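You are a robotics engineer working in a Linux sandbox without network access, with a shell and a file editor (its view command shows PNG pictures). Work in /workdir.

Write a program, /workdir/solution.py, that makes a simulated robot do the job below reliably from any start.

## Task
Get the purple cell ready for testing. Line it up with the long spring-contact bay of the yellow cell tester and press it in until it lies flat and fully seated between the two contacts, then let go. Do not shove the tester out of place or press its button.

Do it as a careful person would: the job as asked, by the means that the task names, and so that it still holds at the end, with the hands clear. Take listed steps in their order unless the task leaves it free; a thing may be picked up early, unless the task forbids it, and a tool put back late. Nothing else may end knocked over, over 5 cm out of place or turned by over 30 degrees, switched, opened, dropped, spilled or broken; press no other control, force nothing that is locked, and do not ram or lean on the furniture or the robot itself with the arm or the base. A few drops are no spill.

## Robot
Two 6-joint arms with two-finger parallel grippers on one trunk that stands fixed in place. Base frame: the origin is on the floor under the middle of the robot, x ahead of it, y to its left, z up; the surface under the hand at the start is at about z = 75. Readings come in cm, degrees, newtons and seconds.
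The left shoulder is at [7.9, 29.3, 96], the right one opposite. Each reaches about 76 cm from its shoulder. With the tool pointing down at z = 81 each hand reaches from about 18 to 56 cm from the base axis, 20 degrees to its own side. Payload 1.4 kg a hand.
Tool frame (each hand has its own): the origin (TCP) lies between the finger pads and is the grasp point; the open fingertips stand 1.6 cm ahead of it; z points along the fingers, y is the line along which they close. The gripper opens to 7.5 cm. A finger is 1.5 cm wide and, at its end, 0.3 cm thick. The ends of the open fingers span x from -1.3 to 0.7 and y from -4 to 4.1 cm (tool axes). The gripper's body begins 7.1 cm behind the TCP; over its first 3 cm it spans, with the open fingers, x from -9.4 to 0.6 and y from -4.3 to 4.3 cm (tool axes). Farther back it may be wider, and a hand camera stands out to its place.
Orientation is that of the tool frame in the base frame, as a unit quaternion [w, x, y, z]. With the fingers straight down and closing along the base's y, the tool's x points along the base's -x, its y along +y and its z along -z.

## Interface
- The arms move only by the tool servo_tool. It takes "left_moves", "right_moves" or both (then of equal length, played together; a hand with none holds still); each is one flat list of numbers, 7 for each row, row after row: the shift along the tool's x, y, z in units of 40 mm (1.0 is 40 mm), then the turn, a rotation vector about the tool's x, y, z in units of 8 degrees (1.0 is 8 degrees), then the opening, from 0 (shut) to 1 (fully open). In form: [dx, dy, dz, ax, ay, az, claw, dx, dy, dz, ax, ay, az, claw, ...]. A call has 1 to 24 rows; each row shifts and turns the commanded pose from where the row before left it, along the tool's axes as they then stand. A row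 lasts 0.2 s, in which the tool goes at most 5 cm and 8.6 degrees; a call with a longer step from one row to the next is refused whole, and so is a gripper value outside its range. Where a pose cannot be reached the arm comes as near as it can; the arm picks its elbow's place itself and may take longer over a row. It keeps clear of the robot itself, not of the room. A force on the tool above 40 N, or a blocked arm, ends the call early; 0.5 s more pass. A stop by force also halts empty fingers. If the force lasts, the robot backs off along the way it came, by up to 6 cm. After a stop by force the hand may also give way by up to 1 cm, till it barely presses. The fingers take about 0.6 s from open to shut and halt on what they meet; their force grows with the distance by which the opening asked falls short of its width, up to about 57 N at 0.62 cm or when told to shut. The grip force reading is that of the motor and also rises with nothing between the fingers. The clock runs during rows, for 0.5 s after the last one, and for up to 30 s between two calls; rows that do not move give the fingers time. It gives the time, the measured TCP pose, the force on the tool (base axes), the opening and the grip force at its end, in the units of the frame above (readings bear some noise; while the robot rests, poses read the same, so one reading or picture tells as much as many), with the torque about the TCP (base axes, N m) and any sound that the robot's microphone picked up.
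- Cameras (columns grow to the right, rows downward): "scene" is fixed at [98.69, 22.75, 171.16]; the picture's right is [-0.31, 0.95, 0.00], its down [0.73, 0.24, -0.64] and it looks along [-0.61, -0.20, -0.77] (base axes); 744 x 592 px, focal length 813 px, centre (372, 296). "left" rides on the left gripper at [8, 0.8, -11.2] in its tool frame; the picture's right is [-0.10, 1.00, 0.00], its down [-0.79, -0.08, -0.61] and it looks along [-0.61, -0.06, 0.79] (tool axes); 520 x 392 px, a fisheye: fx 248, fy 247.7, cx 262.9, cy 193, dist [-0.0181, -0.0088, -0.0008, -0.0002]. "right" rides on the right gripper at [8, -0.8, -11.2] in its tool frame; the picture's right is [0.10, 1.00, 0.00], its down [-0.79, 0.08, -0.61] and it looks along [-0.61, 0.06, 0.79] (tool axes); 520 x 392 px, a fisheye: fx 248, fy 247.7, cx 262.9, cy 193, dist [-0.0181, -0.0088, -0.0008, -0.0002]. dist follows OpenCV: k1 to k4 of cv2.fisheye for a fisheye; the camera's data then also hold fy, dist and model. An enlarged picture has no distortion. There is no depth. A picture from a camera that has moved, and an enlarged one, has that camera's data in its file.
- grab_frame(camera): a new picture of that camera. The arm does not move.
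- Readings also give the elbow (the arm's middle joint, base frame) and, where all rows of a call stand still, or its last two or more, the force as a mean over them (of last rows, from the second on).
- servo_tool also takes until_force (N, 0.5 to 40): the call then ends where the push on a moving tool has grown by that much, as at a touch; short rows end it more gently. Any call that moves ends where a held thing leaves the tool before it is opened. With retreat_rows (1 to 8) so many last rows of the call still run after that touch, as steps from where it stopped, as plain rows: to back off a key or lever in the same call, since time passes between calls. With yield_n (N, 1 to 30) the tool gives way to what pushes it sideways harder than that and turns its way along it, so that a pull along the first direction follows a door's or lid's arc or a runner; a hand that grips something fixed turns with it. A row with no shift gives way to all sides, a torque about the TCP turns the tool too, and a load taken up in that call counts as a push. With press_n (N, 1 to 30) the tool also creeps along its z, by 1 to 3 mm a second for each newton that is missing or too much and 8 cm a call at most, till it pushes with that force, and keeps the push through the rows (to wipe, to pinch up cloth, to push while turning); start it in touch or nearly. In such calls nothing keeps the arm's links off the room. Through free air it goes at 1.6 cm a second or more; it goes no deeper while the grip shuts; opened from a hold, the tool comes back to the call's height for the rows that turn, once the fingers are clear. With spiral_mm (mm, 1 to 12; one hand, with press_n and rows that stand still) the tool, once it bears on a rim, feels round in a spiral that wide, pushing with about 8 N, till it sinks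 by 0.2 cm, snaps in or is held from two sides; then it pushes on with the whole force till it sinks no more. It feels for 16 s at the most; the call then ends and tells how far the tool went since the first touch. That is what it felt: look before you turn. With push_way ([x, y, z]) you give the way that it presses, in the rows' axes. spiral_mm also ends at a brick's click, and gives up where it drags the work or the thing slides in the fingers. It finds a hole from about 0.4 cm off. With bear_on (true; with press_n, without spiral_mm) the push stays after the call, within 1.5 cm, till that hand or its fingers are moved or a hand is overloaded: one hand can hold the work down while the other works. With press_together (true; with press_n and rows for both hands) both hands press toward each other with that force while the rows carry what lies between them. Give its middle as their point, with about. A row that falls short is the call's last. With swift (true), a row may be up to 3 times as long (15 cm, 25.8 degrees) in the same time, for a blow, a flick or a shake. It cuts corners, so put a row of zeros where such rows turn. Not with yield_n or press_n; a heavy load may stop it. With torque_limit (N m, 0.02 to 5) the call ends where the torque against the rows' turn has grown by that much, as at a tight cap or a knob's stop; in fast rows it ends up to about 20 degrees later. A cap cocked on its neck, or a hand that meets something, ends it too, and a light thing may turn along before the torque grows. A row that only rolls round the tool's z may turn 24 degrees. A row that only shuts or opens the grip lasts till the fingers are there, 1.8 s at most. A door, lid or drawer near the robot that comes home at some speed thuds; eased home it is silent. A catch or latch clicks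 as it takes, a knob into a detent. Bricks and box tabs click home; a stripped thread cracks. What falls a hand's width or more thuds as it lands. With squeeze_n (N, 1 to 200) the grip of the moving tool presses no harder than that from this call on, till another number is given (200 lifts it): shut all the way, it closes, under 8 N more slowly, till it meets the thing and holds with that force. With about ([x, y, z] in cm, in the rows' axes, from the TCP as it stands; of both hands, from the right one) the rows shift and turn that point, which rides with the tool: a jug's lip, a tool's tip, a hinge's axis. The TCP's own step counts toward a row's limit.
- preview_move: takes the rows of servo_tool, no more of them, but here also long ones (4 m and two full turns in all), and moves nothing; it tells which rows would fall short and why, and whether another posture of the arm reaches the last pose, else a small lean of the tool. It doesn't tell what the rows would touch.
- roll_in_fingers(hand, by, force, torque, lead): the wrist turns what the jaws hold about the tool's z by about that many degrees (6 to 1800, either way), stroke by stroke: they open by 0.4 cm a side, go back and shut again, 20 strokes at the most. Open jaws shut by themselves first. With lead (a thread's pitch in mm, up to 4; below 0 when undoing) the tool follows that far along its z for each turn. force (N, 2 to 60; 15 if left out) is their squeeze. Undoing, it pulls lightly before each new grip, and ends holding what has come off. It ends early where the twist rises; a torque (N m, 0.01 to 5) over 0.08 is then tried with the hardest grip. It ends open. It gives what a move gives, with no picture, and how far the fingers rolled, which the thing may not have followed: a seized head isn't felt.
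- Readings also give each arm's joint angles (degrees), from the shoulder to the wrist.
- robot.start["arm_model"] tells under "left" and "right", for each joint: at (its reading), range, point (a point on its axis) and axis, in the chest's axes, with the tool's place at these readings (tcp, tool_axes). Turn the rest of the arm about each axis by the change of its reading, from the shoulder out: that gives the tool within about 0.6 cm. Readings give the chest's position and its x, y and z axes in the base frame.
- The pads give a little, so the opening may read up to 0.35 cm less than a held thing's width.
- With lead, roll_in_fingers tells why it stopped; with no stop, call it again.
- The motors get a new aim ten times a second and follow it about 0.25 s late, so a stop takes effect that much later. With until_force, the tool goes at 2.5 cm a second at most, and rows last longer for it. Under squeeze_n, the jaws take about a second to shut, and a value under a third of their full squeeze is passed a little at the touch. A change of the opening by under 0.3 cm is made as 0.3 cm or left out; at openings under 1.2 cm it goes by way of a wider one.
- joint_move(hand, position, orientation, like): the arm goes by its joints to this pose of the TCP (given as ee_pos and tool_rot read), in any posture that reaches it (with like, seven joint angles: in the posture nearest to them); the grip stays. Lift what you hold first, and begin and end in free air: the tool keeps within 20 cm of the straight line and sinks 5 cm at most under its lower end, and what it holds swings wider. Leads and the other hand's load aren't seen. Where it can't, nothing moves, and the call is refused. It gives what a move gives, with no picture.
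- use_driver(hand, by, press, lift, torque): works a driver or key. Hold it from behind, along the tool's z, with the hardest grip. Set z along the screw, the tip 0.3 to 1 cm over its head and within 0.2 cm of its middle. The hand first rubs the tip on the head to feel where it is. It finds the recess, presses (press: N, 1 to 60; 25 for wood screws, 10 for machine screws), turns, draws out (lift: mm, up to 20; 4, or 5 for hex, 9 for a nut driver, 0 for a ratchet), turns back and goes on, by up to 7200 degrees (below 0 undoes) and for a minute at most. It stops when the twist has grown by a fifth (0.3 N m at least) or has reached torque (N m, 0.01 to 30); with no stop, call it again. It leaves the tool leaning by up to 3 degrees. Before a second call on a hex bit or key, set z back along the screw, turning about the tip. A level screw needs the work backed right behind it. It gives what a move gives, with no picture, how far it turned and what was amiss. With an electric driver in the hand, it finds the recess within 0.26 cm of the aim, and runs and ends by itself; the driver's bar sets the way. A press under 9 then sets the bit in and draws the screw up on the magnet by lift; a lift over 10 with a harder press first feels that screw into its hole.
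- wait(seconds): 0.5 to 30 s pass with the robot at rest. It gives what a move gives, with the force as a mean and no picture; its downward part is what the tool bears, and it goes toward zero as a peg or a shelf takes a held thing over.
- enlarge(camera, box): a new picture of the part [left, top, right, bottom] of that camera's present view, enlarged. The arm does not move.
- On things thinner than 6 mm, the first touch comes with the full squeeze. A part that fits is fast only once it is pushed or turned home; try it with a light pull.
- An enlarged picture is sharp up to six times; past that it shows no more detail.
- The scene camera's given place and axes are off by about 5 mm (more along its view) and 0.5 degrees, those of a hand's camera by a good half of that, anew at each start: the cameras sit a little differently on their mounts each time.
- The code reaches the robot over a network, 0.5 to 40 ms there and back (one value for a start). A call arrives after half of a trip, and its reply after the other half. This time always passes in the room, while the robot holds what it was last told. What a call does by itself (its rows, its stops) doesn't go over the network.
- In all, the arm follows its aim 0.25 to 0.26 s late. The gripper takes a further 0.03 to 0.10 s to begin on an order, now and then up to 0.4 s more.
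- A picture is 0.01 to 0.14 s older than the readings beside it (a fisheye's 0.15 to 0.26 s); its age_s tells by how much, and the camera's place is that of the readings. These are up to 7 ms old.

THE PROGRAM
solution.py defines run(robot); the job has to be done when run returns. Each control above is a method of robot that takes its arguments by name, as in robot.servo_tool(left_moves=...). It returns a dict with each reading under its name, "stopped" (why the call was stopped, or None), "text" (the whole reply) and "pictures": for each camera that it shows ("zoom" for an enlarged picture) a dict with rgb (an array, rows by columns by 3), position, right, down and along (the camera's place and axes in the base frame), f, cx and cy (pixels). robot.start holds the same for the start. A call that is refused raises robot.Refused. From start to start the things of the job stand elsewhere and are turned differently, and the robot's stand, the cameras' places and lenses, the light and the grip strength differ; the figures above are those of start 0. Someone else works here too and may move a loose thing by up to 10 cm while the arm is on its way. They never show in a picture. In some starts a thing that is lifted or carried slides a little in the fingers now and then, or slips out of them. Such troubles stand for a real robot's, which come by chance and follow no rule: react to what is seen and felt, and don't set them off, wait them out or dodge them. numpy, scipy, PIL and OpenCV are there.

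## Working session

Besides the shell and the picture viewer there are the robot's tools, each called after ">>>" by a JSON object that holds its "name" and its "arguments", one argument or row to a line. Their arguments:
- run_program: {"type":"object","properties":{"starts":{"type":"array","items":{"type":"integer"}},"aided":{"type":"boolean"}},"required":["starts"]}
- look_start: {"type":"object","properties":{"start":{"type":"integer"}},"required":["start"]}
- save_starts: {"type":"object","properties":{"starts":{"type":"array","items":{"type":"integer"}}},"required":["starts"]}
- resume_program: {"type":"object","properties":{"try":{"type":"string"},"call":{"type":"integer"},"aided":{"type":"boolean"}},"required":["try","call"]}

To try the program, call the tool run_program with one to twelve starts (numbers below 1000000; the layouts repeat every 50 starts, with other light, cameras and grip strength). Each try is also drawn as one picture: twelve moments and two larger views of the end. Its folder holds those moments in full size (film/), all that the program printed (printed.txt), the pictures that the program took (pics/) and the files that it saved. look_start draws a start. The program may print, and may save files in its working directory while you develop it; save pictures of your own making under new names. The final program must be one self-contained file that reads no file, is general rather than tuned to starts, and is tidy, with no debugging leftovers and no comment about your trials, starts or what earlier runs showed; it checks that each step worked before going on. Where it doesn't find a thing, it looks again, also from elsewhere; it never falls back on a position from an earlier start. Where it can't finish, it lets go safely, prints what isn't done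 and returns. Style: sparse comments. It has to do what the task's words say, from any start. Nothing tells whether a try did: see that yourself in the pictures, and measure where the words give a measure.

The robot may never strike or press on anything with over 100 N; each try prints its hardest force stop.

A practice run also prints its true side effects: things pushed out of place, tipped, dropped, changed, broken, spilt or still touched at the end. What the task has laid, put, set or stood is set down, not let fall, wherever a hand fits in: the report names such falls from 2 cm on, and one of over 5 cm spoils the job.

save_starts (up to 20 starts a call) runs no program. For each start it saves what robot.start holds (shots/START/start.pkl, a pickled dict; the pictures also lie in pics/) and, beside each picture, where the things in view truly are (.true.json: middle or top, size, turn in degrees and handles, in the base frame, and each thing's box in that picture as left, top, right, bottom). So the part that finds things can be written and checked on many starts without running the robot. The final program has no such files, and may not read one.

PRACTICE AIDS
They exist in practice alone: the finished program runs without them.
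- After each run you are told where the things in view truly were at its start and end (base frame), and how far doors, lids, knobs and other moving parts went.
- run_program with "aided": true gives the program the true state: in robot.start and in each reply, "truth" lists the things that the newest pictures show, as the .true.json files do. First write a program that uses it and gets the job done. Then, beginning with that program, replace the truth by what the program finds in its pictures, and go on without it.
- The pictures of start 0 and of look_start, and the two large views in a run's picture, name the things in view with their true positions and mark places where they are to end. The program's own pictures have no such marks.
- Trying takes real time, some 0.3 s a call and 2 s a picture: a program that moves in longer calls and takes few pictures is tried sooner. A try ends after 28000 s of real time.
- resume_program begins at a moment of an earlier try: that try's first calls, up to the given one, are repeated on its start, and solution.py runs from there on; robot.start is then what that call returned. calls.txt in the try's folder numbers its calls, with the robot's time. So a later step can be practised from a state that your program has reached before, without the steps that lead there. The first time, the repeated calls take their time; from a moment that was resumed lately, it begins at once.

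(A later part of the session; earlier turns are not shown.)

>>> {"name": "run_program", "arguments": {
  "starts": [171,172,174,175,176,178,179,180,181,182],
  "aided": true
}}

```text
start 171: the program ran to its end; ended at 159 s after 143 calls; force stops 1, the hardest at 40 N; side effects: none; picture: runs/044_start171/film.png
truly, at the start (base frame, cm): lithium cell middle [46.0, 1.2, 75.7], turned -72.0 degrees; tester bay top [55.9, 7.7, 76.2], turned 45.0 degrees; right pad reverse key middle [45.5, -22.1, 77.5], slid to -0.0 (shut 0.0, open 0.2); lithium cell middle [46.5, -18.6, 75.9], turned -129.0 degrees; left pad reverse key middle [49.7, -17.0, 77.5], slid to -0.0 (shut 0.0, open 0.2); remote control lid middle [48.1, -19.8, 77.0], turned to -0.0 degrees (shut 0.0, open 125.0); left pad inner key middle [49.7, -18.9, 77.5], slid to -0.0 (shut 0.0, open 0.2); right pad inner key middle [47.3, -22.1, 77.5], slid to -0.0 (shut 0.0, open 0.2); right pad outer key middle [45.7, -24.0, 77.5], slid to -0.0 (shut 0.0, open 0.2); left pad outer key middle [51.6, -16.8, 77.5], slid to -0.0 (shut 0.0, open 0.2); remote control middle [48.2, -20.0, 76.0], turned -129.0 degrees; right pad forward key middle [47.6, -24.0, 77.5], slid to -0.0 (shut 0.0, open 0.2); left pad forward key middle [51.7, -18.7, 77.5], slid to -0.0 (shut 0.0, open 0.2); near small motor middle [47.0, -28.1, 75.8], turned 53.0 degrees; near gear motor middle [46.0, -29.9, 75.5], turned 71.0 degrees; cell tester middle [54.1, 9.6, 76.2], turned 45.0 degrees
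truly, at the end (base frame, cm): lithium cell middle [55.9, 7.7, 76.9], turned 48.0 degrees; tester bay top [55.9, 7.7, 76.2], turned 45.0 degrees; test button middle [55.6, 10.8, 76.5], slid to -0.0 (shut 0.0, open 0.2); cell tester middle [54.1, 9.5, 76.2], turned 45.0 degrees; craft stick middle [65.4, -3.9, 75.1], turned -132.0 degrees; craft stick middle [67.8, -2.5, 75.1], turned -125.0 degrees; craft stick middle [71.1, 1.9, 75.1], turned -127.0 degrees; craft stick middle [70.2, -1.0, 75.1], turned -132.0 degrees; lithium cell middle [29.0, -38.2, 76.1], turned -134.0 degrees; cell tray middle [30.8, -39.9, 75.7], turned -135.0 degrees; spare motor middle [19.4, -42.1, 75.8], turned -75.0 degrees; solder coil middle [21.2, -48.1, 75.4], turned -135.0 degrees; left pad outer key middle [51.6, -16.8, 77.5], slid to -0.0 (shut 0.0, open 0.2); left pad reverse key middle [49.7, -17.0, 77.5], slid to -0.0 (shut 0.0, open 0.2); brass tip cleaner middle [29.0, -52.3, 76.1], turned -135.0 degrees; cardboard plate middle [80.6, 9.9, 75.1], turned -131.0 degrees
truly, parts that move: right pad reverse key slides from 0 (shut) to 2 (open) mm: -0 at the start, -0 to -0 on the way, -0 at the end; left pad reverse key slides from 0 (shut) to 2 (open) mm: -0 at the start, -0 to -0 on the way, -0 at the end; remote control lid turns from 0 (shut) to 125 (open) degrees: -0 at the start, -0 to -0 on the way, -0 at the end; left pad inner key slides from 0 (shut) to 2 (open) mm: -0 at the start, -0 to -0 on the way, -0 at the end; right pad inner key slides from 0 (shut) to 2 (open) mm: -0 at the start, -0 to -0 on the way, -0 at the end; right pad outer key slides from 0 (shut) to 2 (open) mm: -0 at the start, -0 to -0 on the way, -0 at the end; left pad outer key slides from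 0 (shut) to 2 (open) mm: -0 at the start, -0 to -0 on the way, -0 at the end; right pad forward key slides from 0 (shut) to 2 (open) mm: -0 at the start, -0 to -0 on the way, -0 at the end
The cell is seated in the tester.
TRUE [0.  0.  1.9] yaw 48.0 bay [55.9, 7.7] 45.0 top 76.2

start 172: the program ran to its end; ended at 83 s after 70 calls; force stops 0; side effects: none; picture: runs/044_start172/film.png
truly, at the start (base frame, cm): lithium cell middle [43.2, 1.8, 75.7], turned -165.0 degrees; tester bay top [52.4, 11.3, 76.2], turned 45.0 degrees; right pad reverse key middle [41.9, -18.6, 77.5], slid to -0.0 (shut 0.0, open 0.2); left pad reverse key middle [46.1, -13.5, 77.5], slid to -0.0 (shut 0.0, open 0.2); lithium cell middle [43.0, -15.1, 75.9], turned -129.0 degrees; remote control lid middle [44.6, -16.3, 77.0], turned to -0.0 degrees (shut 0.0, open 125.0); right pad inner key middle [43.8, -18.6, 77.5], slid to -0.0 (shut 0.0, open 0.2); left pad inner key middle [46.2, -15.3, 77.5], slid to -0.0 (shut 0.0, open 0.2); right pad outer key middle [42.1, -20.5, 77.5], slid to -0.0 (shut 0.0, open 0.2); left pad outer key middle [48.1, -13.3, 77.5], slid to -0.0 (shut 0.0, open 0.2); remote control middle [44.6, -16.4, 76.0], turned -129.0 degrees; right pad forward key middle [44.0, -20.4, 77.5], slid to -0.0 (shut 0.0, open 0.2); left pad forward key middle [48.2, -15.2, 77.5], slid to -0.0 (shut 0.0, open 0.2); test button middle [52.0, 14.4, 76.5], slid to -0.0 (shut 0.0, open 0.2); cell tester middle [50.6, 13.1, 76.2], turned 45.0 degrees; near small motor flag middle [43.0, -24.3, 75.8], turned to -0.0 degrees (shut 0.0, open 360.0)
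truly, at the end (base frame, cm): lithium cell middle [52.4, 11.2, 76.9], turned 46.0 degrees; tester bay top [52.4, 11.2, 76.2], turned 45.0 degrees; test button middle [52.0, 14.4, 76.5], slid to -0.0 (shut 0.0, open 0.2); cell tester middle [50.5, 13.1, 76.2], turned 45.0 degrees; craft stick offcut middle [65.5, 12.5, 75.1], turned -35.0 degrees; craft stick middle [61.9, -0.3, 75.1], turned -132.0 degrees; craft stick middle [64.3, 1.1, 75.1], turned -125.0 degrees; lithium cell middle [25.5, -34.7, 76.1], turned -134.0 degrees; craft stick middle [67.6, 5.4, 75.1], turned -127.0 degrees; cell tray middle [27.2, -36.4, 75.7], turned -135.0 degrees; craft stick middle [66.7, 2.5, 75.1], turned -132.0 degrees; spare motor middle [15.9, -38.5, 75.8], turned -75.0 degrees; solder coil middle [17.7, -44.5, 75.4], turned -135.0 degrees; brass tip cleaner middle [25.5, -48.8, 76.1], turned -135.0 degrees; left pad outer key middle [48.1, -13.3, 77.5], slid to -0.0 (shut 0.0, open 0.2); left pad reverse key middle [46.1, -13.5, 77.5], slid to -0.0 (shut 0.0, open 0.2)
truly, parts that move: right pad reverse key slides from 0 (shut) to 2 (open) mm: -0 at the start, -0 to -0 on the way, -0 at the end; left pad reverse key slides from 0 (shut) to 2 (open) mm: -0 at the start, -0 to -0 on the way, -0 at the end; remote control lid turns from 0 (shut) to 125 (open) degrees: -0 at the start, -0 to -0 on the way, -0 at the end; right pad inner key slides from 0 (shut) to 2 (open) mm: -0 at the start, -0 to -0 on the way, -0 at the end; left pad inner key slides from 0 (shut) to 2 (open) mm: -0 at the start, -0 to -0 on the way, -0 at the end; right pad outer key slides from 0 (shut) to 2 (open) mm: -0 at the start, -0 to -0 on the way, -0 at the end; left pad outer key slides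 from 0 (shut) to 2 (open) mm: -0 at the start, -0 to -0 on the way, -0 at the end; right pad forward key slides from 0 (shut) to 2 (open) mm: -0 at the start, -0 to -0 on the way, -0 at the end
The cell is seated in the tester.
TRUE [0.  0.  1.9] yaw 46.0 bay [52.4, 11.2] 45.0 top 76.2

start 174: the program ran to its end; ended at 92 s after 88 calls; force stops 0; side effects: none; picture: runs/044_start174/film.png
truly, at the start (base frame, cm): lithium cell middle [47.1, -3.1, 75.7], turned 11.0 degrees; tester bay top [55.9, 7.7, 76.2], turned 45.0 degrees; right pad reverse key middle [45.5, -22.2, 77.5], slid to -0.0 (shut 0.0, open 0.2); lithium cell middle [46.5, -18.6, 75.9], turned -129.0 degrees; left pad reverse key middle [49.7, -17.0, 77.5], slid to -0.0 (shut 0.0, open 0.2); remote control lid middle [48.1, -19.8, 77.0], turned to -0.0 degrees (shut 0.0, open 125.0); right pad outer key middle [45.7, -24.0, 77.5], slid to -0.0 (shut 0.0, open 0.2); right pad inner key middle [47.3, -22.1, 77.5], slid to -0.0 (shut 0.0, open 0.2); left pad inner key middle [49.7, -18.9, 77.5], slid to -0.0 (shut 0.0, open 0.2); right pad forward key middle [47.6, -24.0, 77.5], slid to -0.0 (shut 0.0, open 0.2); left pad outer key middle [51.6, -16.8, 77.5], slid to -0.0 (shut 0.0, open 0.2); remote control middle [48.2, -20.0, 76.0], turned -129.0 degrees; left pad forward key middle [51.7, -18.8, 77.5], slid to -0.0 (shut 0.0, open 0.2); near small motor flag middle [46.6, -27.8, 75.8], turned to -0.0 degrees (shut 0.0, open 360.0); near small motor middle [47.0, -28.1, 75.8], turned 53.0 degrees; test button middle [55.6, 10.9, 76.5], slid to -0.0 (shut 0.0, open 0.2)
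truly, at the end (base frame, cm): lithium cell middle [55.9, 7.7, 76.9], turned 45.0 degrees; tester bay top [55.9, 7.7, 76.2], turned 45.0 degrees; test button middle [55.6, 10.9, 76.5], slid to -0.0 (shut 0.0, open 0.2); cell tester middle [54.1, 9.5, 76.2], turned 45.0 degrees; lithium cell middle [29.0, -38.2, 76.1], turned -134.0 degrees; craft stick middle [65.4, -3.9, 75.1], turned -132.0 degrees; cell tray middle [30.8, -40.0, 75.7], turned -135.0 degrees; spare motor middle [19.4, -42.1, 75.8], turned -75.0 degrees; solder coil middle [21.2, -48.1, 75.4], turned -135.0 degrees; brass tip cleaner middle [29.0, -52.3, 76.1], turned -135.0 degrees; left pad outer key middle [51.6, -16.8, 77.5], slid to -0.0 (shut 0.0, open 0.2); left pad reverse key middle [49.7, -17.0, 77.5], slid to -0.0 (shut 0.0, open 0.2); spare motor middle [12.7, -49.5, 75.8], turned -155.0 degrees; left pad forward key middle [51.7, -18.8, 77.5], slid to -0.0 (shut 0.0, open 0.2); left pad inner key middle [49.7, -18.9, 77.5], slid to -0.0 (shut 0.0, open 0.2); near gear motor middle [46.0, -30.0, 75.5], turned 71.0 degrees
truly, parts that move: right pad reverse key slides from 0 (shut) to 2 (open) mm: -0 at the start, -0 to -0 on the way, -0 at the end; left pad reverse key slides from 0 (shut) to 2 (open) mm: -0 at the start, -0 to -0 on the way, -0 at the end; remote control lid turns from 0 (shut) to 125 (open) degrees: -0 at the start, -0 to -0 on the way, -0 at the end; right pad outer key slides from 0 (shut) to 2 (open) mm: -0 at the start, -0 to -0 on the way, -0 at the end; right pad inner key slides from 0 (shut) to 2 (open) mm: -0 at the start, -0 to -0 on the way, -0 at the end; left pad inner key slides from 0 (shut) to 2 (open) mm: -0 at the start, -0 to -0 on the way, -0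 at the end; right pad forward key slides from 0 (shut) to 2 (open) mm: -0 at the start, -0 to -0 on the way, -0 at the end; left pad outer key slides from 0 (shut) to 2 (open) mm: -0 at the start, -0 to -0 on the way, -0 at the end
The cell is seated in the tester.
TRUE [0.  0.  1.9] yaw 45.0 bay [55.9, 7.7] 45.0 top 76.2

start 175: the program ran to its end; ended at 95 s after 88 calls; force stops 0; side effects: none; picture: runs/044_start175/film.png
truly, at the start (base frame, cm): lithium cell middle [32.0, -8.3, 75.7], turned -154.0 degrees; tester bay top [48.9, 7.7, 76.2], turned 45.0 degrees; right pad reverse key middle [38.4, -22.2, 77.5], slid to -0.0 (shut 0.0, open 0.2); left pad reverse key middle [42.6, -17.0, 77.5], slid to -0.0 (shut 0.0, open 0.2); lithium cell middle [39.4, -18.6, 75.9], turned -129.0 degrees; remote control lid middle [41.0, -19.8, 77.0], turned to -0.0 degrees (shut 0.0, open 125.0); right pad inner key middle [40.2, -22.1, 77.5], slid to -0.0 (shut 0.0, open 0.2); left pad inner key middle [42.7, -18.9, 77.5], slid to -0.0 (shut 0.0, open 0.2); right pad outer key middle [38.6, -24.0, 77.5], slid to -0.0 (shut 0.0, open 0.2); cell tester middle [47.0, 9.6, 76.2], turned 45.0 degrees; test button middle [48.5, 10.9, 76.5], slid to -0.0 (shut 0.0, open 0.2); left pad outer key middle [44.6, -16.8, 77.5], slid to -0.0 (shut 0.0, open 0.2); remote control middle [41.1, -20.0, 76.0], turned -129.0 degrees; right pad forward key middle [40.5, -24.0, 77.5], slid to -0.0 (shut 0.0, open 0.2); left pad forward key middle [44.6, -18.7, 77.5], slid to -0.0 (shut 0.0, open 0.2); near gear motor flag middle [36.9, -29.2, 75.5], turned to 0.0 degrees (shut 0.0, open 360.0)
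truly, at the end (base frame, cm): lithium cell middle [48.9, 7.7, 76.9], turned 46.0 degrees; tester bay top [48.9, 7.7, 76.2], turned 45.0 degrees; test button middle [48.5, 10.9, 76.5], slid to -0.0 (shut 0.0, open 0.2); cell tester middle [47.0, 9.5, 76.2], turned 45.0 degrees; craft stick middle [58.3, -3.9, 75.1], turned -132.0 degrees; craft stick middle [60.7, -2.5, 75.1], turned -125.0 degrees; lithium cell middle [22.0, -38.2, 76.1], turned -134.0 degrees; craft stick middle [64.1, 1.9, 75.1], turned -127.0 degrees; craft stick middle [63.1, -1.0, 75.1], turned -132.0 degrees; cell tray middle [23.7, -39.9, 75.7], turned -135.0 degrees; near gear motor flag middle [36.9, -29.2, 75.5], turned to 0.0 degrees (shut 0.0, open 360.0); near gear motor middle [39.0, -30.0, 75.5], turned 71.0 degrees; right pad outer key middle [38.6, -24.0, 77.5], slid to -0.0 (shut 0.0, open 0.2); spare motor middle [12.3, -42.1, 75.8], turned -75.0 degrees; near small motor flag middle [39.5, -27.8, 75.8], turned to -0.0 degrees (shut 0.0, open 360.0); near small motor middle [39.9, -28.1, 75.8], turned 53.0 degrees
truly, parts that move: right pad reverse key slides from 0 (shut) to 2 (open) mm: -0 at the start, -0 to -0 on the way, -0 at the end; left pad reverse key slides from 0 (shut) to 2 (open) mm: -0 at the start, -0 to -0 on the way, -0 at the end; remote control lid turns from 0 (shut) to 125 (open) degrees: -0 at the start, -0 to -0 on the way, -0 at the end; right pad inner key slides from 0 (shut) to 2 (open) mm: -0 at the start, -0 to -0 on the way, -0 at the end; left pad inner key slides from 0 (shut) to 2 (open) mm: -0 at the start, -0 to -0 on the way, -0 at the end; right pad outer key slides from 0 (shut) to 2 (open) mm: -0 at the start, -0 to -0 on the way, -0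 at the end; test button slides from 0 (shut) to 2 (open) mm: -0 at the start, -0 to -0 on the way, -0 at the end; left pad outer key slides from 0 (shut) to 2 (open) mm: -0 at the start, -0 to -0 on the way, -0 at the end
The cell is seated in the tester.
TRUE [0.  0.  1.9] yaw 46.0 bay [48.9, 7.7] 45.0 top 76.2

start 176: the program ran to its end; ended at 82 s after 67 calls; force stops 0; side effects: none; picture: runs/044_start176/film.png
truly, at the start (base frame, cm): lithium cell middle [38.3, -5.6, 75.7], turned 28.0 degrees; tester bay top [52.4, 4.2, 76.2], turned 45.0 degrees; left pad reverse key middle [46.1, -20.6, 77.5], slid to -0.0 (shut 0.0, open 0.2); right pad reverse key middle [41.9, -25.7, 77.5], slid to -0.0 (shut 0.0, open 0.2); left pad inner key middle [46.2, -22.4, 77.5], slid to -0.0 (shut 0.0, open 0.2); remote control lid middle [44.6, -23.4, 77.0], turned to -0.0 degrees (shut 0.0, open 125.0); lithium cell middle [43.0, -22.1, 75.9], turned -129.0 degrees; right pad inner key middle [43.8, -25.7, 77.5], slid to -0.0 (shut 0.0, open 0.2); left pad outer key middle [48.1, -20.4, 77.5], slid to -0.0 (shut 0.0, open 0.2); right pad outer key middle [42.1, -27.5, 77.5], slid to -0.0 (shut 0.0, open 0.2); left pad forward key middle [48.2, -22.3, 77.5], slid to -0.0 (shut 0.0, open 0.2); right pad forward key middle [44.0, -27.5, 77.5], slid to -0.0 (shut 0.0, open 0.2); remote control middle [44.6, -23.5, 76.0], turned -129.0 degrees; near small motor flag middle [43.0, -31.3, 75.8], turned to -0.0 degrees (shut 0.0, open 360.0); near small motor middle [43.4, -31.7, 75.8], turned 53.0 degrees; near gear motor flag middle [40.4, -32.7, 75.5], turned to 0.0 degrees (shut 0.0, open 360.0)
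truly, at the end (base frame, cm): lithium cell middle [52.2, 4.3, 76.9], turned 46.0 degrees; tester bay top [52.2, 4.3, 76.2], turned 45.0 degrees; test button middle [51.9, 7.5, 76.5], slid to -0.0 (shut 0.0, open 0.2); cell tester middle [50.4, 6.2, 76.2], turned 45.0 degrees; craft stick offcut middle [65.5, 5.4, 75.1], turned -35.0 degrees; lithium cell middle [25.5, -41.8, 76.1], turned -134.0 degrees; cell tray middle [27.2, -43.5, 75.7], turned -135.0 degrees; spare motor middle [15.9, -45.6, 75.8], turned -75.0 degrees; near gear motor flag middle [40.4, -32.7, 75.5], turned to 0.0 degrees (shut 0.0, open 360.0); right pad outer key middle [42.1, -27.5, 77.5], slid to -0.0 (shut 0.0, open 0.2); right pad reverse key middle [41.9, -25.7, 77.5], slid to -0.0 (shut 0.0, open 0.2); near gear motor middle [42.5, -33.5, 75.5], turned 71.0 degrees; left pad outer key middle [48.1, -20.4, 77.5], slid to -0.0 (shut 0.0, open 0.2); near small motor flag middle [43.0, -31.3, 75.8], turned to -0.0 degrees (shut 0.0, open 360.0); right pad forward key middle [44.0, -27.5, 77.5], slid to -0.0 (shut 0.0, open 0.2); near small motor middle [43.4, -31.7, 75.8], turned 53.0 degrees
truly, parts that move: left pad reverse key slides from 0 (shut) to 2 (open) mm: -0 at the start, -0 to -0 on the way, -0 at the end; right pad reverse key slides from 0 (shut) to 2 (open) mm: -0 at the start, -0 to -0 on the way, -0 at the end; left pad inner key slides from 0 (shut) to 2 (open) mm: -0 at the start, -0 to -0 on the way, -0 at the end; remote control lid turns from 0 (shut) to 125 (open) degrees: -0 at the start, -0 to -0 on the way, -0 at the end; right pad inner key slides from 0 (shut) to 2 (open) mm: -0 at the start, -0 to -0 on the way, -0 at the end; left pad outer key slides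 from 0 (shut) to 2 (open) mm: -0 at the start, -0 to -0 on the way, -0 at the end; right pad outer key slides from 0 (shut) to 2 (open) mm: -0 at the start, -0 to -0 on the way, -0 at the end; left pad forward key slides from 0 (shut) to 2 (open) mm: -0 at the start, -0 to -0 on the way, -0 at the end
The cell is seated in the tester.
TRUE [0.  0.  1.9] yaw 46.0 bay [52.2, 4.3] 45.0 top 76.2

start 178: the program ran to its end; ended at 98 s after 93 calls; force stops 0; side effects: none; picture: runs/044_start178/film.png
truly, at the start (base frame, cm): lithium cell middle [41.3, -3.4, 75.7], turned 133.0 degrees; tester bay top [52.4, 4.2, 76.2], turned 45.0 degrees; right pad reverse key middle [41.9, -25.7, 77.5], slid to -0.0 (shut 0.0, open 0.2); right pad outer key middle [42.1, -27.5, 77.5], slid to -0.0 (shut 0.0, open 0.2); right pad inner key middle [43.8, -25.7, 77.5], slid to -0.0 (shut 0.0, open 0.2); left pad reverse key middle [46.1, -20.5, 77.5], slid to -0.0 (shut 0.0, open 0.2); lithium cell middle [43.0, -22.1, 75.9], turned -129.0 degrees; remote control lid middle [44.6, -23.4, 77.0], turned to -0.0 degrees (shut 0.0, open 125.0); left pad inner key middle [46.2, -22.4, 77.5], slid to -0.0 (shut 0.0, open 0.2); right pad forward key middle [44.0, -27.5, 77.5], slid to -0.0 (shut 0.0, open 0.2); left pad outer key middle [48.1, -20.4, 77.5], slid to -0.0 (shut 0.0, open 0.2); remote control middle [44.6, -23.5, 76.0], turned -129.0 degrees; left pad forward key middle [48.2, -22.3, 77.5], slid to -0.0 (shut 0.0, open 0.2); near small motor flag middle [43.0, -31.3, 75.8], turned to -0.0 degrees (shut 0.0, open 360.0); near small motor middle [43.4, -31.6, 75.8], turned 53.0 degrees; near gear motor middle [42.5, -33.5, 75.5], turned 71.0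 degrees
truly, at the end (base frame, cm): lithium cell middle [52.3, 4.3, 76.9], turned 47.0 degrees; tester bay top [52.3, 4.3, 76.2], turned 45.0 degrees; test button middle [52.0, 7.5, 76.5], slid to -0.0 (shut 0.0, open 0.2); cell tester middle [50.5, 6.1, 76.2], turned 45.0 degrees; craft stick offcut middle [65.5, 5.5, 75.1], turned -35.0 degrees; craft stick middle [61.9, -7.4, 75.1], turned -132.0 degrees; craft stick middle [64.3, -6.0, 75.1], turned -125.0 degrees; craft stick middle [67.6, -1.7, 75.1], turned -127.0 degrees; lithium cell middle [25.5, -41.8, 76.1], turned -134.0 degrees; craft stick middle [66.7, -4.6, 75.1], turned -132.0 degrees; cell tray middle [27.2, -43.5, 75.7], turned -135.0 degrees; spare motor middle [15.9, -45.6, 75.8], turned -75.0 degrees; near gear motor middle [42.5, -33.5, 75.5], turned 71.0 degrees; near small motor middle [43.4, -31.6, 75.8], turned 53.0 degrees; solder coil middle [17.7, -51.6, 75.4], turned -135.0 degrees; cardboard plate middle [77.1, 6.4, 75.1], turned -131.0 degrees
truly, parts that move: right pad reverse key slides from 0 (shut) to 2 (open) mm: -0 at the start, -0 to -0 on the way, -0 at the end; right pad outer key slides from 0 (shut) to 2 (open) mm: -0 at the start, -0 to -0 on the way, -0 at the end; right pad inner key slides from 0 (shut) to 2 (open) mm: -0 at the start, -0 to -0 on the way, -0 at the end; left pad reverse key slides from 0 (shut) to 2 (open) mm: -0 at the start, -0 to -0 on the way, -0 at the end; remote control lid turns from 0 (shut) to 125 (open) degrees: -0 at the start, -0 to -0 on the way, -0 at the end; left pad inner key slides from 0 (shut) to 2 (open) mm: -0 at the start, -0 to -0 on the way, -0 at the end; right pad forward key slides from 0 (shut) to 2 (open) mm: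 -0 at the start, -0 to -0 on the way, -0 at the end; left pad outer key slides from 0 (shut) to 2 (open) mm: -0 at the start, -0 to -0 on the way, -0 at the end
The cell is seated in the tester.
TRUE [0.  0.  1.9] yaw 47.0 bay [52.3, 4.3] 45.0 top 76.2

start 179: the program ran to its end; ended at 98 s after 91 calls; force stops 0; side effects: none; picture: runs/044_start179/film.png
truly, at the start (base frame, cm): lithium cell middle [36.0, -8.8, 75.7], turned -61.0 degrees; tester bay top [52.4, 4.2, 76.2], turned 45.0 degrees; right pad reverse key middle [41.9, -25.7, 77.5], slid to -0.0 (shut 0.0, open 0.2); left pad reverse key middle [46.1, -20.6, 77.5], slid to -0.0 (shut 0.0, open 0.2); right pad inner key middle [43.8, -25.7, 77.5], slid to -0.0 (shut 0.0, open 0.2); remote control lid middle [44.6, -23.4, 77.0], turned to -0.0 degrees (shut 0.0, open 125.0); right pad outer key middle [42.1, -27.5, 77.5], slid to -0.0 (shut 0.0, open 0.2); lithium cell middle [43.0, -22.1, 75.9], turned -129.0 degrees; left pad inner key middle [46.2, -22.4, 77.5], slid to -0.0 (shut 0.0, open 0.2); right pad forward key middle [44.0, -27.5, 77.5], slid to -0.0 (shut 0.0, open 0.2); left pad outer key middle [48.1, -20.4, 77.5], slid to -0.0 (shut 0.0, open 0.2); left pad forward key middle [48.2, -22.3, 77.5], slid to -0.0 (shut 0.0, open 0.2); remote control middle [44.6, -23.5, 76.0], turned -129.0 degrees; near small motor flag middle [43.0, -31.3, 75.8], turned to -0.0 degrees (shut 0.0, open 360.0); near small motor middle [43.4, -31.7, 75.8], turned 53.0 degrees; near gear motor flag middle [40.4, -32.7, 75.5], turned to 0.0 degrees (shut 0.0, open 360.0)
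truly, at the end (base frame, cm): lithium cell middle [52.3, 4.2, 76.9], turned 45.0 degrees; tester bay top [52.3, 4.2, 76.2], turned 45.0 degrees; test button middle [52.0, 7.4, 76.5], slid to -0.0 (shut 0.0, open 0.2); cell tester middle [50.5, 6.0, 76.2], turned 45.0 degrees; craft stick offcut middle [65.5, 5.4, 75.1], turned -35.0 degrees; craft stick middle [67.6, -1.7, 75.1], turned -127.0 degrees; lithium cell middle [25.5, -41.8, 76.1], turned -134.0 degrees; craft stick middle [66.7, -4.6, 75.1], turned -132.0 degrees; cell tray middle [27.2, -43.5, 75.7], turned -135.0 degrees; spare motor middle [15.9, -45.6, 75.8], turned -75.0 degrees; near gear motor flag middle [40.4, -32.7, 75.5], turned to 0.0 degrees (shut 0.0, open 360.0); right pad outer key middle [42.1, -27.5, 77.5], slid to -0.0 (shut 0.0, open 0.2); right pad reverse key middle [41.9, -25.7, 77.5], slid to -0.0 (shut 0.0, open 0.2); left pad outer key middle [48.1, -20.4, 77.5], slid to -0.0 (shut 0.0, open 0.2); near gear motor middle [42.5, -33.5, 75.5], turned 71.0 degrees; left pad reverse key middle [46.1, -20.6, 77.5], slid to -0.0 (shut 0.0, open 0.2)
truly, parts that move: right pad reverse key slides from 0 (shut) to 2 (open) mm: -0 at the start, -0 to -0 on the way, -0 at the end; left pad reverse key slides from 0 (shut) to 2 (open) mm: -0 at the start, -0 to -0 on the way, -0 at the end; right pad inner key slides from 0 (shut) to 2 (open) mm: -0 at the start, -0 to -0 on the way, -0 at the end; remote control lid turns from 0 (shut) to 125 (open) degrees: -0 at the start, -0 to -0 on the way, -0 at the end; right pad outer key slides from 0 (shut) to 2 (open) mm: -0 at the start, -0 to -0 on the way, -0 at the end; left pad inner key slides from 0 (shut) to 2 (open) mm: -0 at the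 start, -0 to -0 on the way, -0 at the end; right pad forward key slides from 0 (shut) to 2 (open) mm: -0 at the start, -0 to -0 on the way, -0 at the end; left pad outer key slides from 0 (shut) to 2 (open) mm: -0 at the start, -0 to -0 on the way, -0 at the end
The cell is seated in the tester.
TRUE [0.  0.  1.9] yaw 45.0 bay [52.3, 4.2] 45.0 top 76.2

start 180: the program ran to its end; ended at 88 s after 82 calls; force stops 0; side effects: none; picture: runs/044_start180/film.png
truly, at the start (base frame, cm): lithium cell middle [39.1, -6.7, 75.7], turned -19.0 degrees; tester bay top [52.4, 4.2, 76.2], turned 45.0 degrees; right pad reverse key middle [41.9, -25.7, 77.5], slid to -0.0 (shut 0.0, open 0.2); left pad reverse key middle [46.1, -20.6, 77.5], slid to -0.0 (shut 0.0, open 0.2); remote control lid middle [44.6, -23.4, 77.0], turned to -0.0 degrees (shut 0.0, open 125.0); left pad inner key middle [46.2, -22.4, 77.5], slid to -0.0 (shut 0.0, open 0.2); right pad inner key middle [43.8, -25.7, 77.5], slid to -0.0 (shut 0.0, open 0.2); lithium cell middle [43.0, -22.1, 75.9], turned -129.0 degrees; right pad outer key middle [42.1, -27.5, 77.5], slid to -0.0 (shut 0.0, open 0.2); left pad outer key middle [48.1, -20.4, 77.5], slid to -0.0 (shut 0.0, open 0.2); left pad forward key middle [48.2, -22.3, 77.5], slid to -0.0 (shut 0.0, open 0.2); right pad forward key middle [44.0, -27.5, 77.5], slid to -0.0 (shut 0.0, open 0.2); remote control middle [44.6, -23.5, 76.0], turned -129.0 degrees; near small motor flag middle [43.0, -31.3, 75.8], turned to -0.0 degrees (shut 0.0, open 360.0); near small motor middle [43.4, -31.7, 75.8], turned 53.0 degrees; near gear motor flag middle [40.4, -32.7, 75.5], turned to 0.0 degrees (shut 0.0, open 360.0)
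truly, at the end (base frame, cm): lithium cell middle [52.4, 4.2, 76.9], turned 45.0 degrees; tester bay top [52.4, 4.2, 76.2], turned 45.0 degrees; test button middle [52.0, 7.4, 76.5], slid to -0.0 (shut 0.0, open 0.2); cell tester middle [50.5, 6.0, 76.2], turned 45.0 degrees; craft stick middle [61.9, -7.4, 75.1], turned -132.0 degrees; craft stick middle [64.3, -6.0, 75.1], turned -125.0 degrees; lithium cell middle [25.5, -41.8, 76.1], turned -134.0 degrees; craft stick middle [67.6, -1.7, 75.1], turned -127.0 degrees; cell tray middle [27.2, -43.5, 75.7], turned -135.0 degrees; spare motor middle [15.9, -45.6, 75.8], turned -75.0 degrees; near gear motor flag middle [40.4, -32.7, 75.5], turned to 0.0 degrees (shut 0.0, open 360.0); right pad outer key middle [42.1, -27.5, 77.5], slid to -0.0 (shut 0.0, open 0.2); left pad outer key middle [48.1, -20.4, 77.5], slid to -0.0 (shut 0.0, open 0.2); right pad reverse key middle [41.9, -25.7, 77.5], slid to -0.0 (shut 0.0, open 0.2); left pad reverse key middle [46.1, -20.6, 77.5], slid to -0.0 (shut 0.0, open 0.2); near gear motor middle [42.5, -33.5, 75.5], turned 71.0 degrees
truly, parts that move: right pad reverse key slides from 0 (shut) to 2 (open) mm: -0 at the start, -0 to -0 on the way, -0 at the end; left pad reverse key slides from 0 (shut) to 2 (open) mm: -0 at the start, -0 to -0 on the way, -0 at the end; remote control lid turns from 0 (shut) to 125 (open) degrees: -0 at the start, -0 to -0 on the way, -0 at the end; left pad inner key slides from 0 (shut) to 2 (open) mm: -0 at the start, -0 to -0 on the way, -0 at the end; right pad inner key slides from 0 (shut) to 2 (open) mm: -0 at the start, -0 to -0 on the way, -0 at the end; right pad outer key slides from 0 (shut) to 2 (open) mm: -0 at the start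, -0 to -0 on the way, -0 at the end; left pad outer key slides from 0 (shut) to 2 (open) mm: -0 at the start, -0 to -0 on the way, -0 at the end; left pad forward key slides from 0 (shut) to 2 (open) mm: -0 at the start, -0 to -0 on the way, -0 at the end
The cell is seated in the tester.
TRUE [0.  0.  1.9] yaw 45.0 bay [52.4, 4.2] 45.0 top 76.2

start 181: the program ran to its end; ended at 82 s after 63 calls; force stops 0; side effects: none; picture: runs/044_start181/film.png
truly, at the start (base frame, cm): lithium cell middle [43.4, -11.6, 75.7], turned 34.0 degrees; tester bay top [59.5, 4.2, 76.2], turned 45.0 degrees; right pad reverse key middle [49.0, -25.7, 77.5], slid to -0.0 (shut 0.0, open 0.2); right pad outer key middle [49.2, -27.5, 77.5], slid to -0.0 (shut 0.0, open 0.2); right pad inner key middle [50.8, -25.6, 77.5], slid to -0.0 (shut 0.0, open 0.2); lithium cell middle [50.0, -22.1, 75.9], turned -129.0 degrees; remote control lid middle [51.7, -23.4, 77.0], turned to -0.0 degrees (shut 0.0, open 125.0); left pad reverse key middle [53.2, -20.5, 77.5], slid to -0.0 (shut 0.0, open 0.2); right pad forward key middle [51.1, -27.5, 77.5], slid to -0.0 (shut 0.0, open 0.2); left pad inner key middle [53.3, -22.4, 77.5], slid to -0.0 (shut 0.0, open 0.2); remote control middle [51.7, -23.5, 76.0], turned -129.0 degrees; near gear motor flag middle [47.5, -32.7, 75.5], turned to 0.0 degrees (shut 0.0, open 360.0); left pad outer key middle [55.2, -20.4, 77.5], slid to -0.0 (shut 0.0, open 0.2); lithium cell middle [32.6, -41.8, 76.1], turned -134.0 degrees; left pad forward key middle [55.2, -22.3, 77.5], slid to -0.0 (shut 0.0, open 0.2); near small motor flag middle [50.1, -31.3, 75.8], turned to -0.0 degrees (shut 0.0, open 360.0)
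truly, at the end (base frame, cm): lithium cell middle [59.4, 4.2, 76.9], turned 45.0 degrees; tester bay top [59.4, 4.1, 76.2], turned 45.0 degrees; test button middle [59.1, 7.3, 76.5], slid to -0.0 (shut 0.0, open 0.2); cell tester middle [57.6, 6.0, 76.2], turned 45.0 degrees; craft stick offcut middle [72.6, 5.5, 75.1], turned -35.0 degrees; craft stick middle [68.9, -7.4, 75.1], turned -132.0 degrees; craft stick middle [71.3, -6.0, 75.1], turned -125.0 degrees; craft stick middle [74.7, -1.7, 75.1], turned -127.0 degrees; craft stick middle [73.8, -4.6, 75.1], turned -132.0 degrees; lithium cell middle [32.6, -41.8, 76.1], turned -134.0 degrees; spare motor middle [23.0, -45.6, 75.8], turned -75.0 degrees; cell tray middle [34.3, -43.5, 75.7], turned -135.0 degrees; solder coil middle [24.8, -51.6, 75.4], turned -135.0 degrees; left pad outer key middle [55.2, -20.4, 77.5], slid to -0.0 (shut 0.0, open 0.2); left pad reverse key middle [53.2, -20.5, 77.5], slid to -0.0 (shut 0.0, open 0.2); spare motor middle [16.3, -53.0, 75.8], turned -155.0 degrees
truly, parts that move: right pad reverse key slides from 0 (shut) to 2 (open) mm: -0 at the start, -0 to -0 on the way, -0 at the end; right pad outer key slides from 0 (shut) to 2 (open) mm: -0 at the start, -0 to -0 on the way, -0 at the end; right pad inner key slides from 0 (shut) to 2 (open) mm: -0 at the start, -0 to -0 on the way, -0 at the end; remote control lid turns from 0 (shut) to 125 (open) degrees: -0 at the start, -0 to -0 on the way, -0 at the end; left pad reverse key slides from 0 (shut) to 2 (open) mm: -0 at the start, -0 to -0 on the way, -0 at the end; right pad forward key slides from 0 (shut) to 2 (open) mm: -0 at the start, -0 to -0 on the way, -0 at the end; left pad inner key slides from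 0 (shut) to 2 (open) mm: -0 at the start, -0 to -0 on the way, -0 at the end; near gear motor flag turns from 0 (shut) to 360 (open) degrees: 0 at the start, 0 to 0 on the way, 0 at the end
The cell is seated in the tester.
TRUE [0.07 0.07 1.9 ] yaw 45.0 bay [59.4, 4.1] 45.0 top 76.2

start 182: the program ran to its end; ended at 106 s after 92 calls; force stops 0; side effects: none; picture: runs/044_start182/film.png
truly, at the start (base frame, cm): lithium cell middle [40.1, -5.6, 75.7], turned -99.0 degrees; tester bay top [52.4, 4.2, 76.2], turned 45.0 degrees; lithium cell middle [25.5, -41.8, 76.1], turned -134.0 degrees; cell tray middle [27.2, -43.5, 75.7], turned -135.0 degrees; brass tip cleaner middle [25.5, -55.9, 76.1], turned -135.0 degrees; spare motor middle [15.9, -45.6, 75.8], turned -75.0 degrees; solder coil middle [17.7, -51.6, 75.4], turned -135.0 degrees; soldering iron middle [23.5, -65.6, 78.9], turned -127.0 degrees; spare motor middle [9.2, -53.0, 75.8], turned -155.0 degrees; cell tester middle [50.6, 6.0, 76.2], turned 45.0 degrees; test button middle [52.0, 7.4, 76.5], slid to -0.0 (shut 0.0, open 0.2); soldering iron stand middle [23.0, -65.3, 77.4], turned -127.0 degrees; wire snippet middle [8.8, -59.0, 75.1], turned -10.0 degrees; near gear motor middle [42.5, -33.5, 75.5], turned 71.0 degrees; near small motor middle [43.4, -31.7, 75.8], turned 53.0 degrees; cell charger middle [46.0, -60.1, 76.2], turned -129.0 degrees
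truly, at the end (base frame, cm): lithium cell middle [52.4, 4.2, 76.9], turned 45.0 degrees; tester bay top [52.4, 4.2, 76.2], turned 45.0 degrees; test button middle [52.0, 7.4, 76.5], slid to -0.0 (shut 0.0, open 0.2); cell tester middle [50.6, 6.0, 76.2], turned 45.0 degrees; craft stick offcut middle [65.5, 5.4, 75.1], turned -35.0 degrees; craft stick middle [64.3, -6.0, 75.1], turned -125.0 degrees; lithium cell middle [25.5, -41.8, 76.1], turned -134.0 degrees; craft stick middle [67.6, -1.7, 75.1], turned -127.0 degrees; craft stick middle [66.7, -4.6, 75.1], turned -132.0 degrees; cell tray middle [27.2, -43.5, 75.7], turned -135.0 degrees; spare motor middle [15.9, -45.6, 75.8], turned -75.0 degrees; right pad outer key middle [42.1, -27.5, 77.5], slid to -0.0 (shut 0.0, open 0.2); right pad reverse key middle [41.9, -25.7, 77.5], slid to -0.0 (shut 0.0, open 0.2); near gear motor middle [42.5, -33.5, 75.5], turned 71.0 degrees; left pad reverse key middle [46.1, -20.6, 77.5], slid to -0.0 (shut 0.0, open 0.2); near small motor middle [43.4, -31.7, 75.8], turned 53.0 degrees
truly, parts that move: test button slides from 0 (shut) to 2 (open) mm: -0 at the start, -0 to -0 on the way, -0 at the end; right pad outer key slides from 0 (shut) to 2 (open) mm: -0 at the start, -0 to -0 on the way, -0 at the end; right pad reverse key slides from 0 (shut) to 2 (open) mm: -0 at the start, -0 to -0 on the way, -0 at the end; right pad forward key slides from 0 (shut) to 2 (open) mm: -0 at the start, -0 to -0 on the way, -0 at the end; right pad inner key slides from 0 (shut) to 2 (open) mm: -0 at the start, -0 to -0 on the way, -0 at the end; remote control lid turns from 0 (shut) to 125 (open) degrees: -0 at the start, -0 to -0 on the way, -0 at the end; left pad reverse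 key slides from 0 (shut) to 2 (open) mm: -0 at the start, -0 to -0 on the way, -0 at the end; left pad inner key slides from 0 (shut) to 2 (open) mm: -0 at the start, -0 to -0 on the way, -0 at the end
The cell is seated in the tester.
TRUE [0.  0.  1.9] yaw 45.0 bay [52.4, 4.2] 45.0 top 76.2
```

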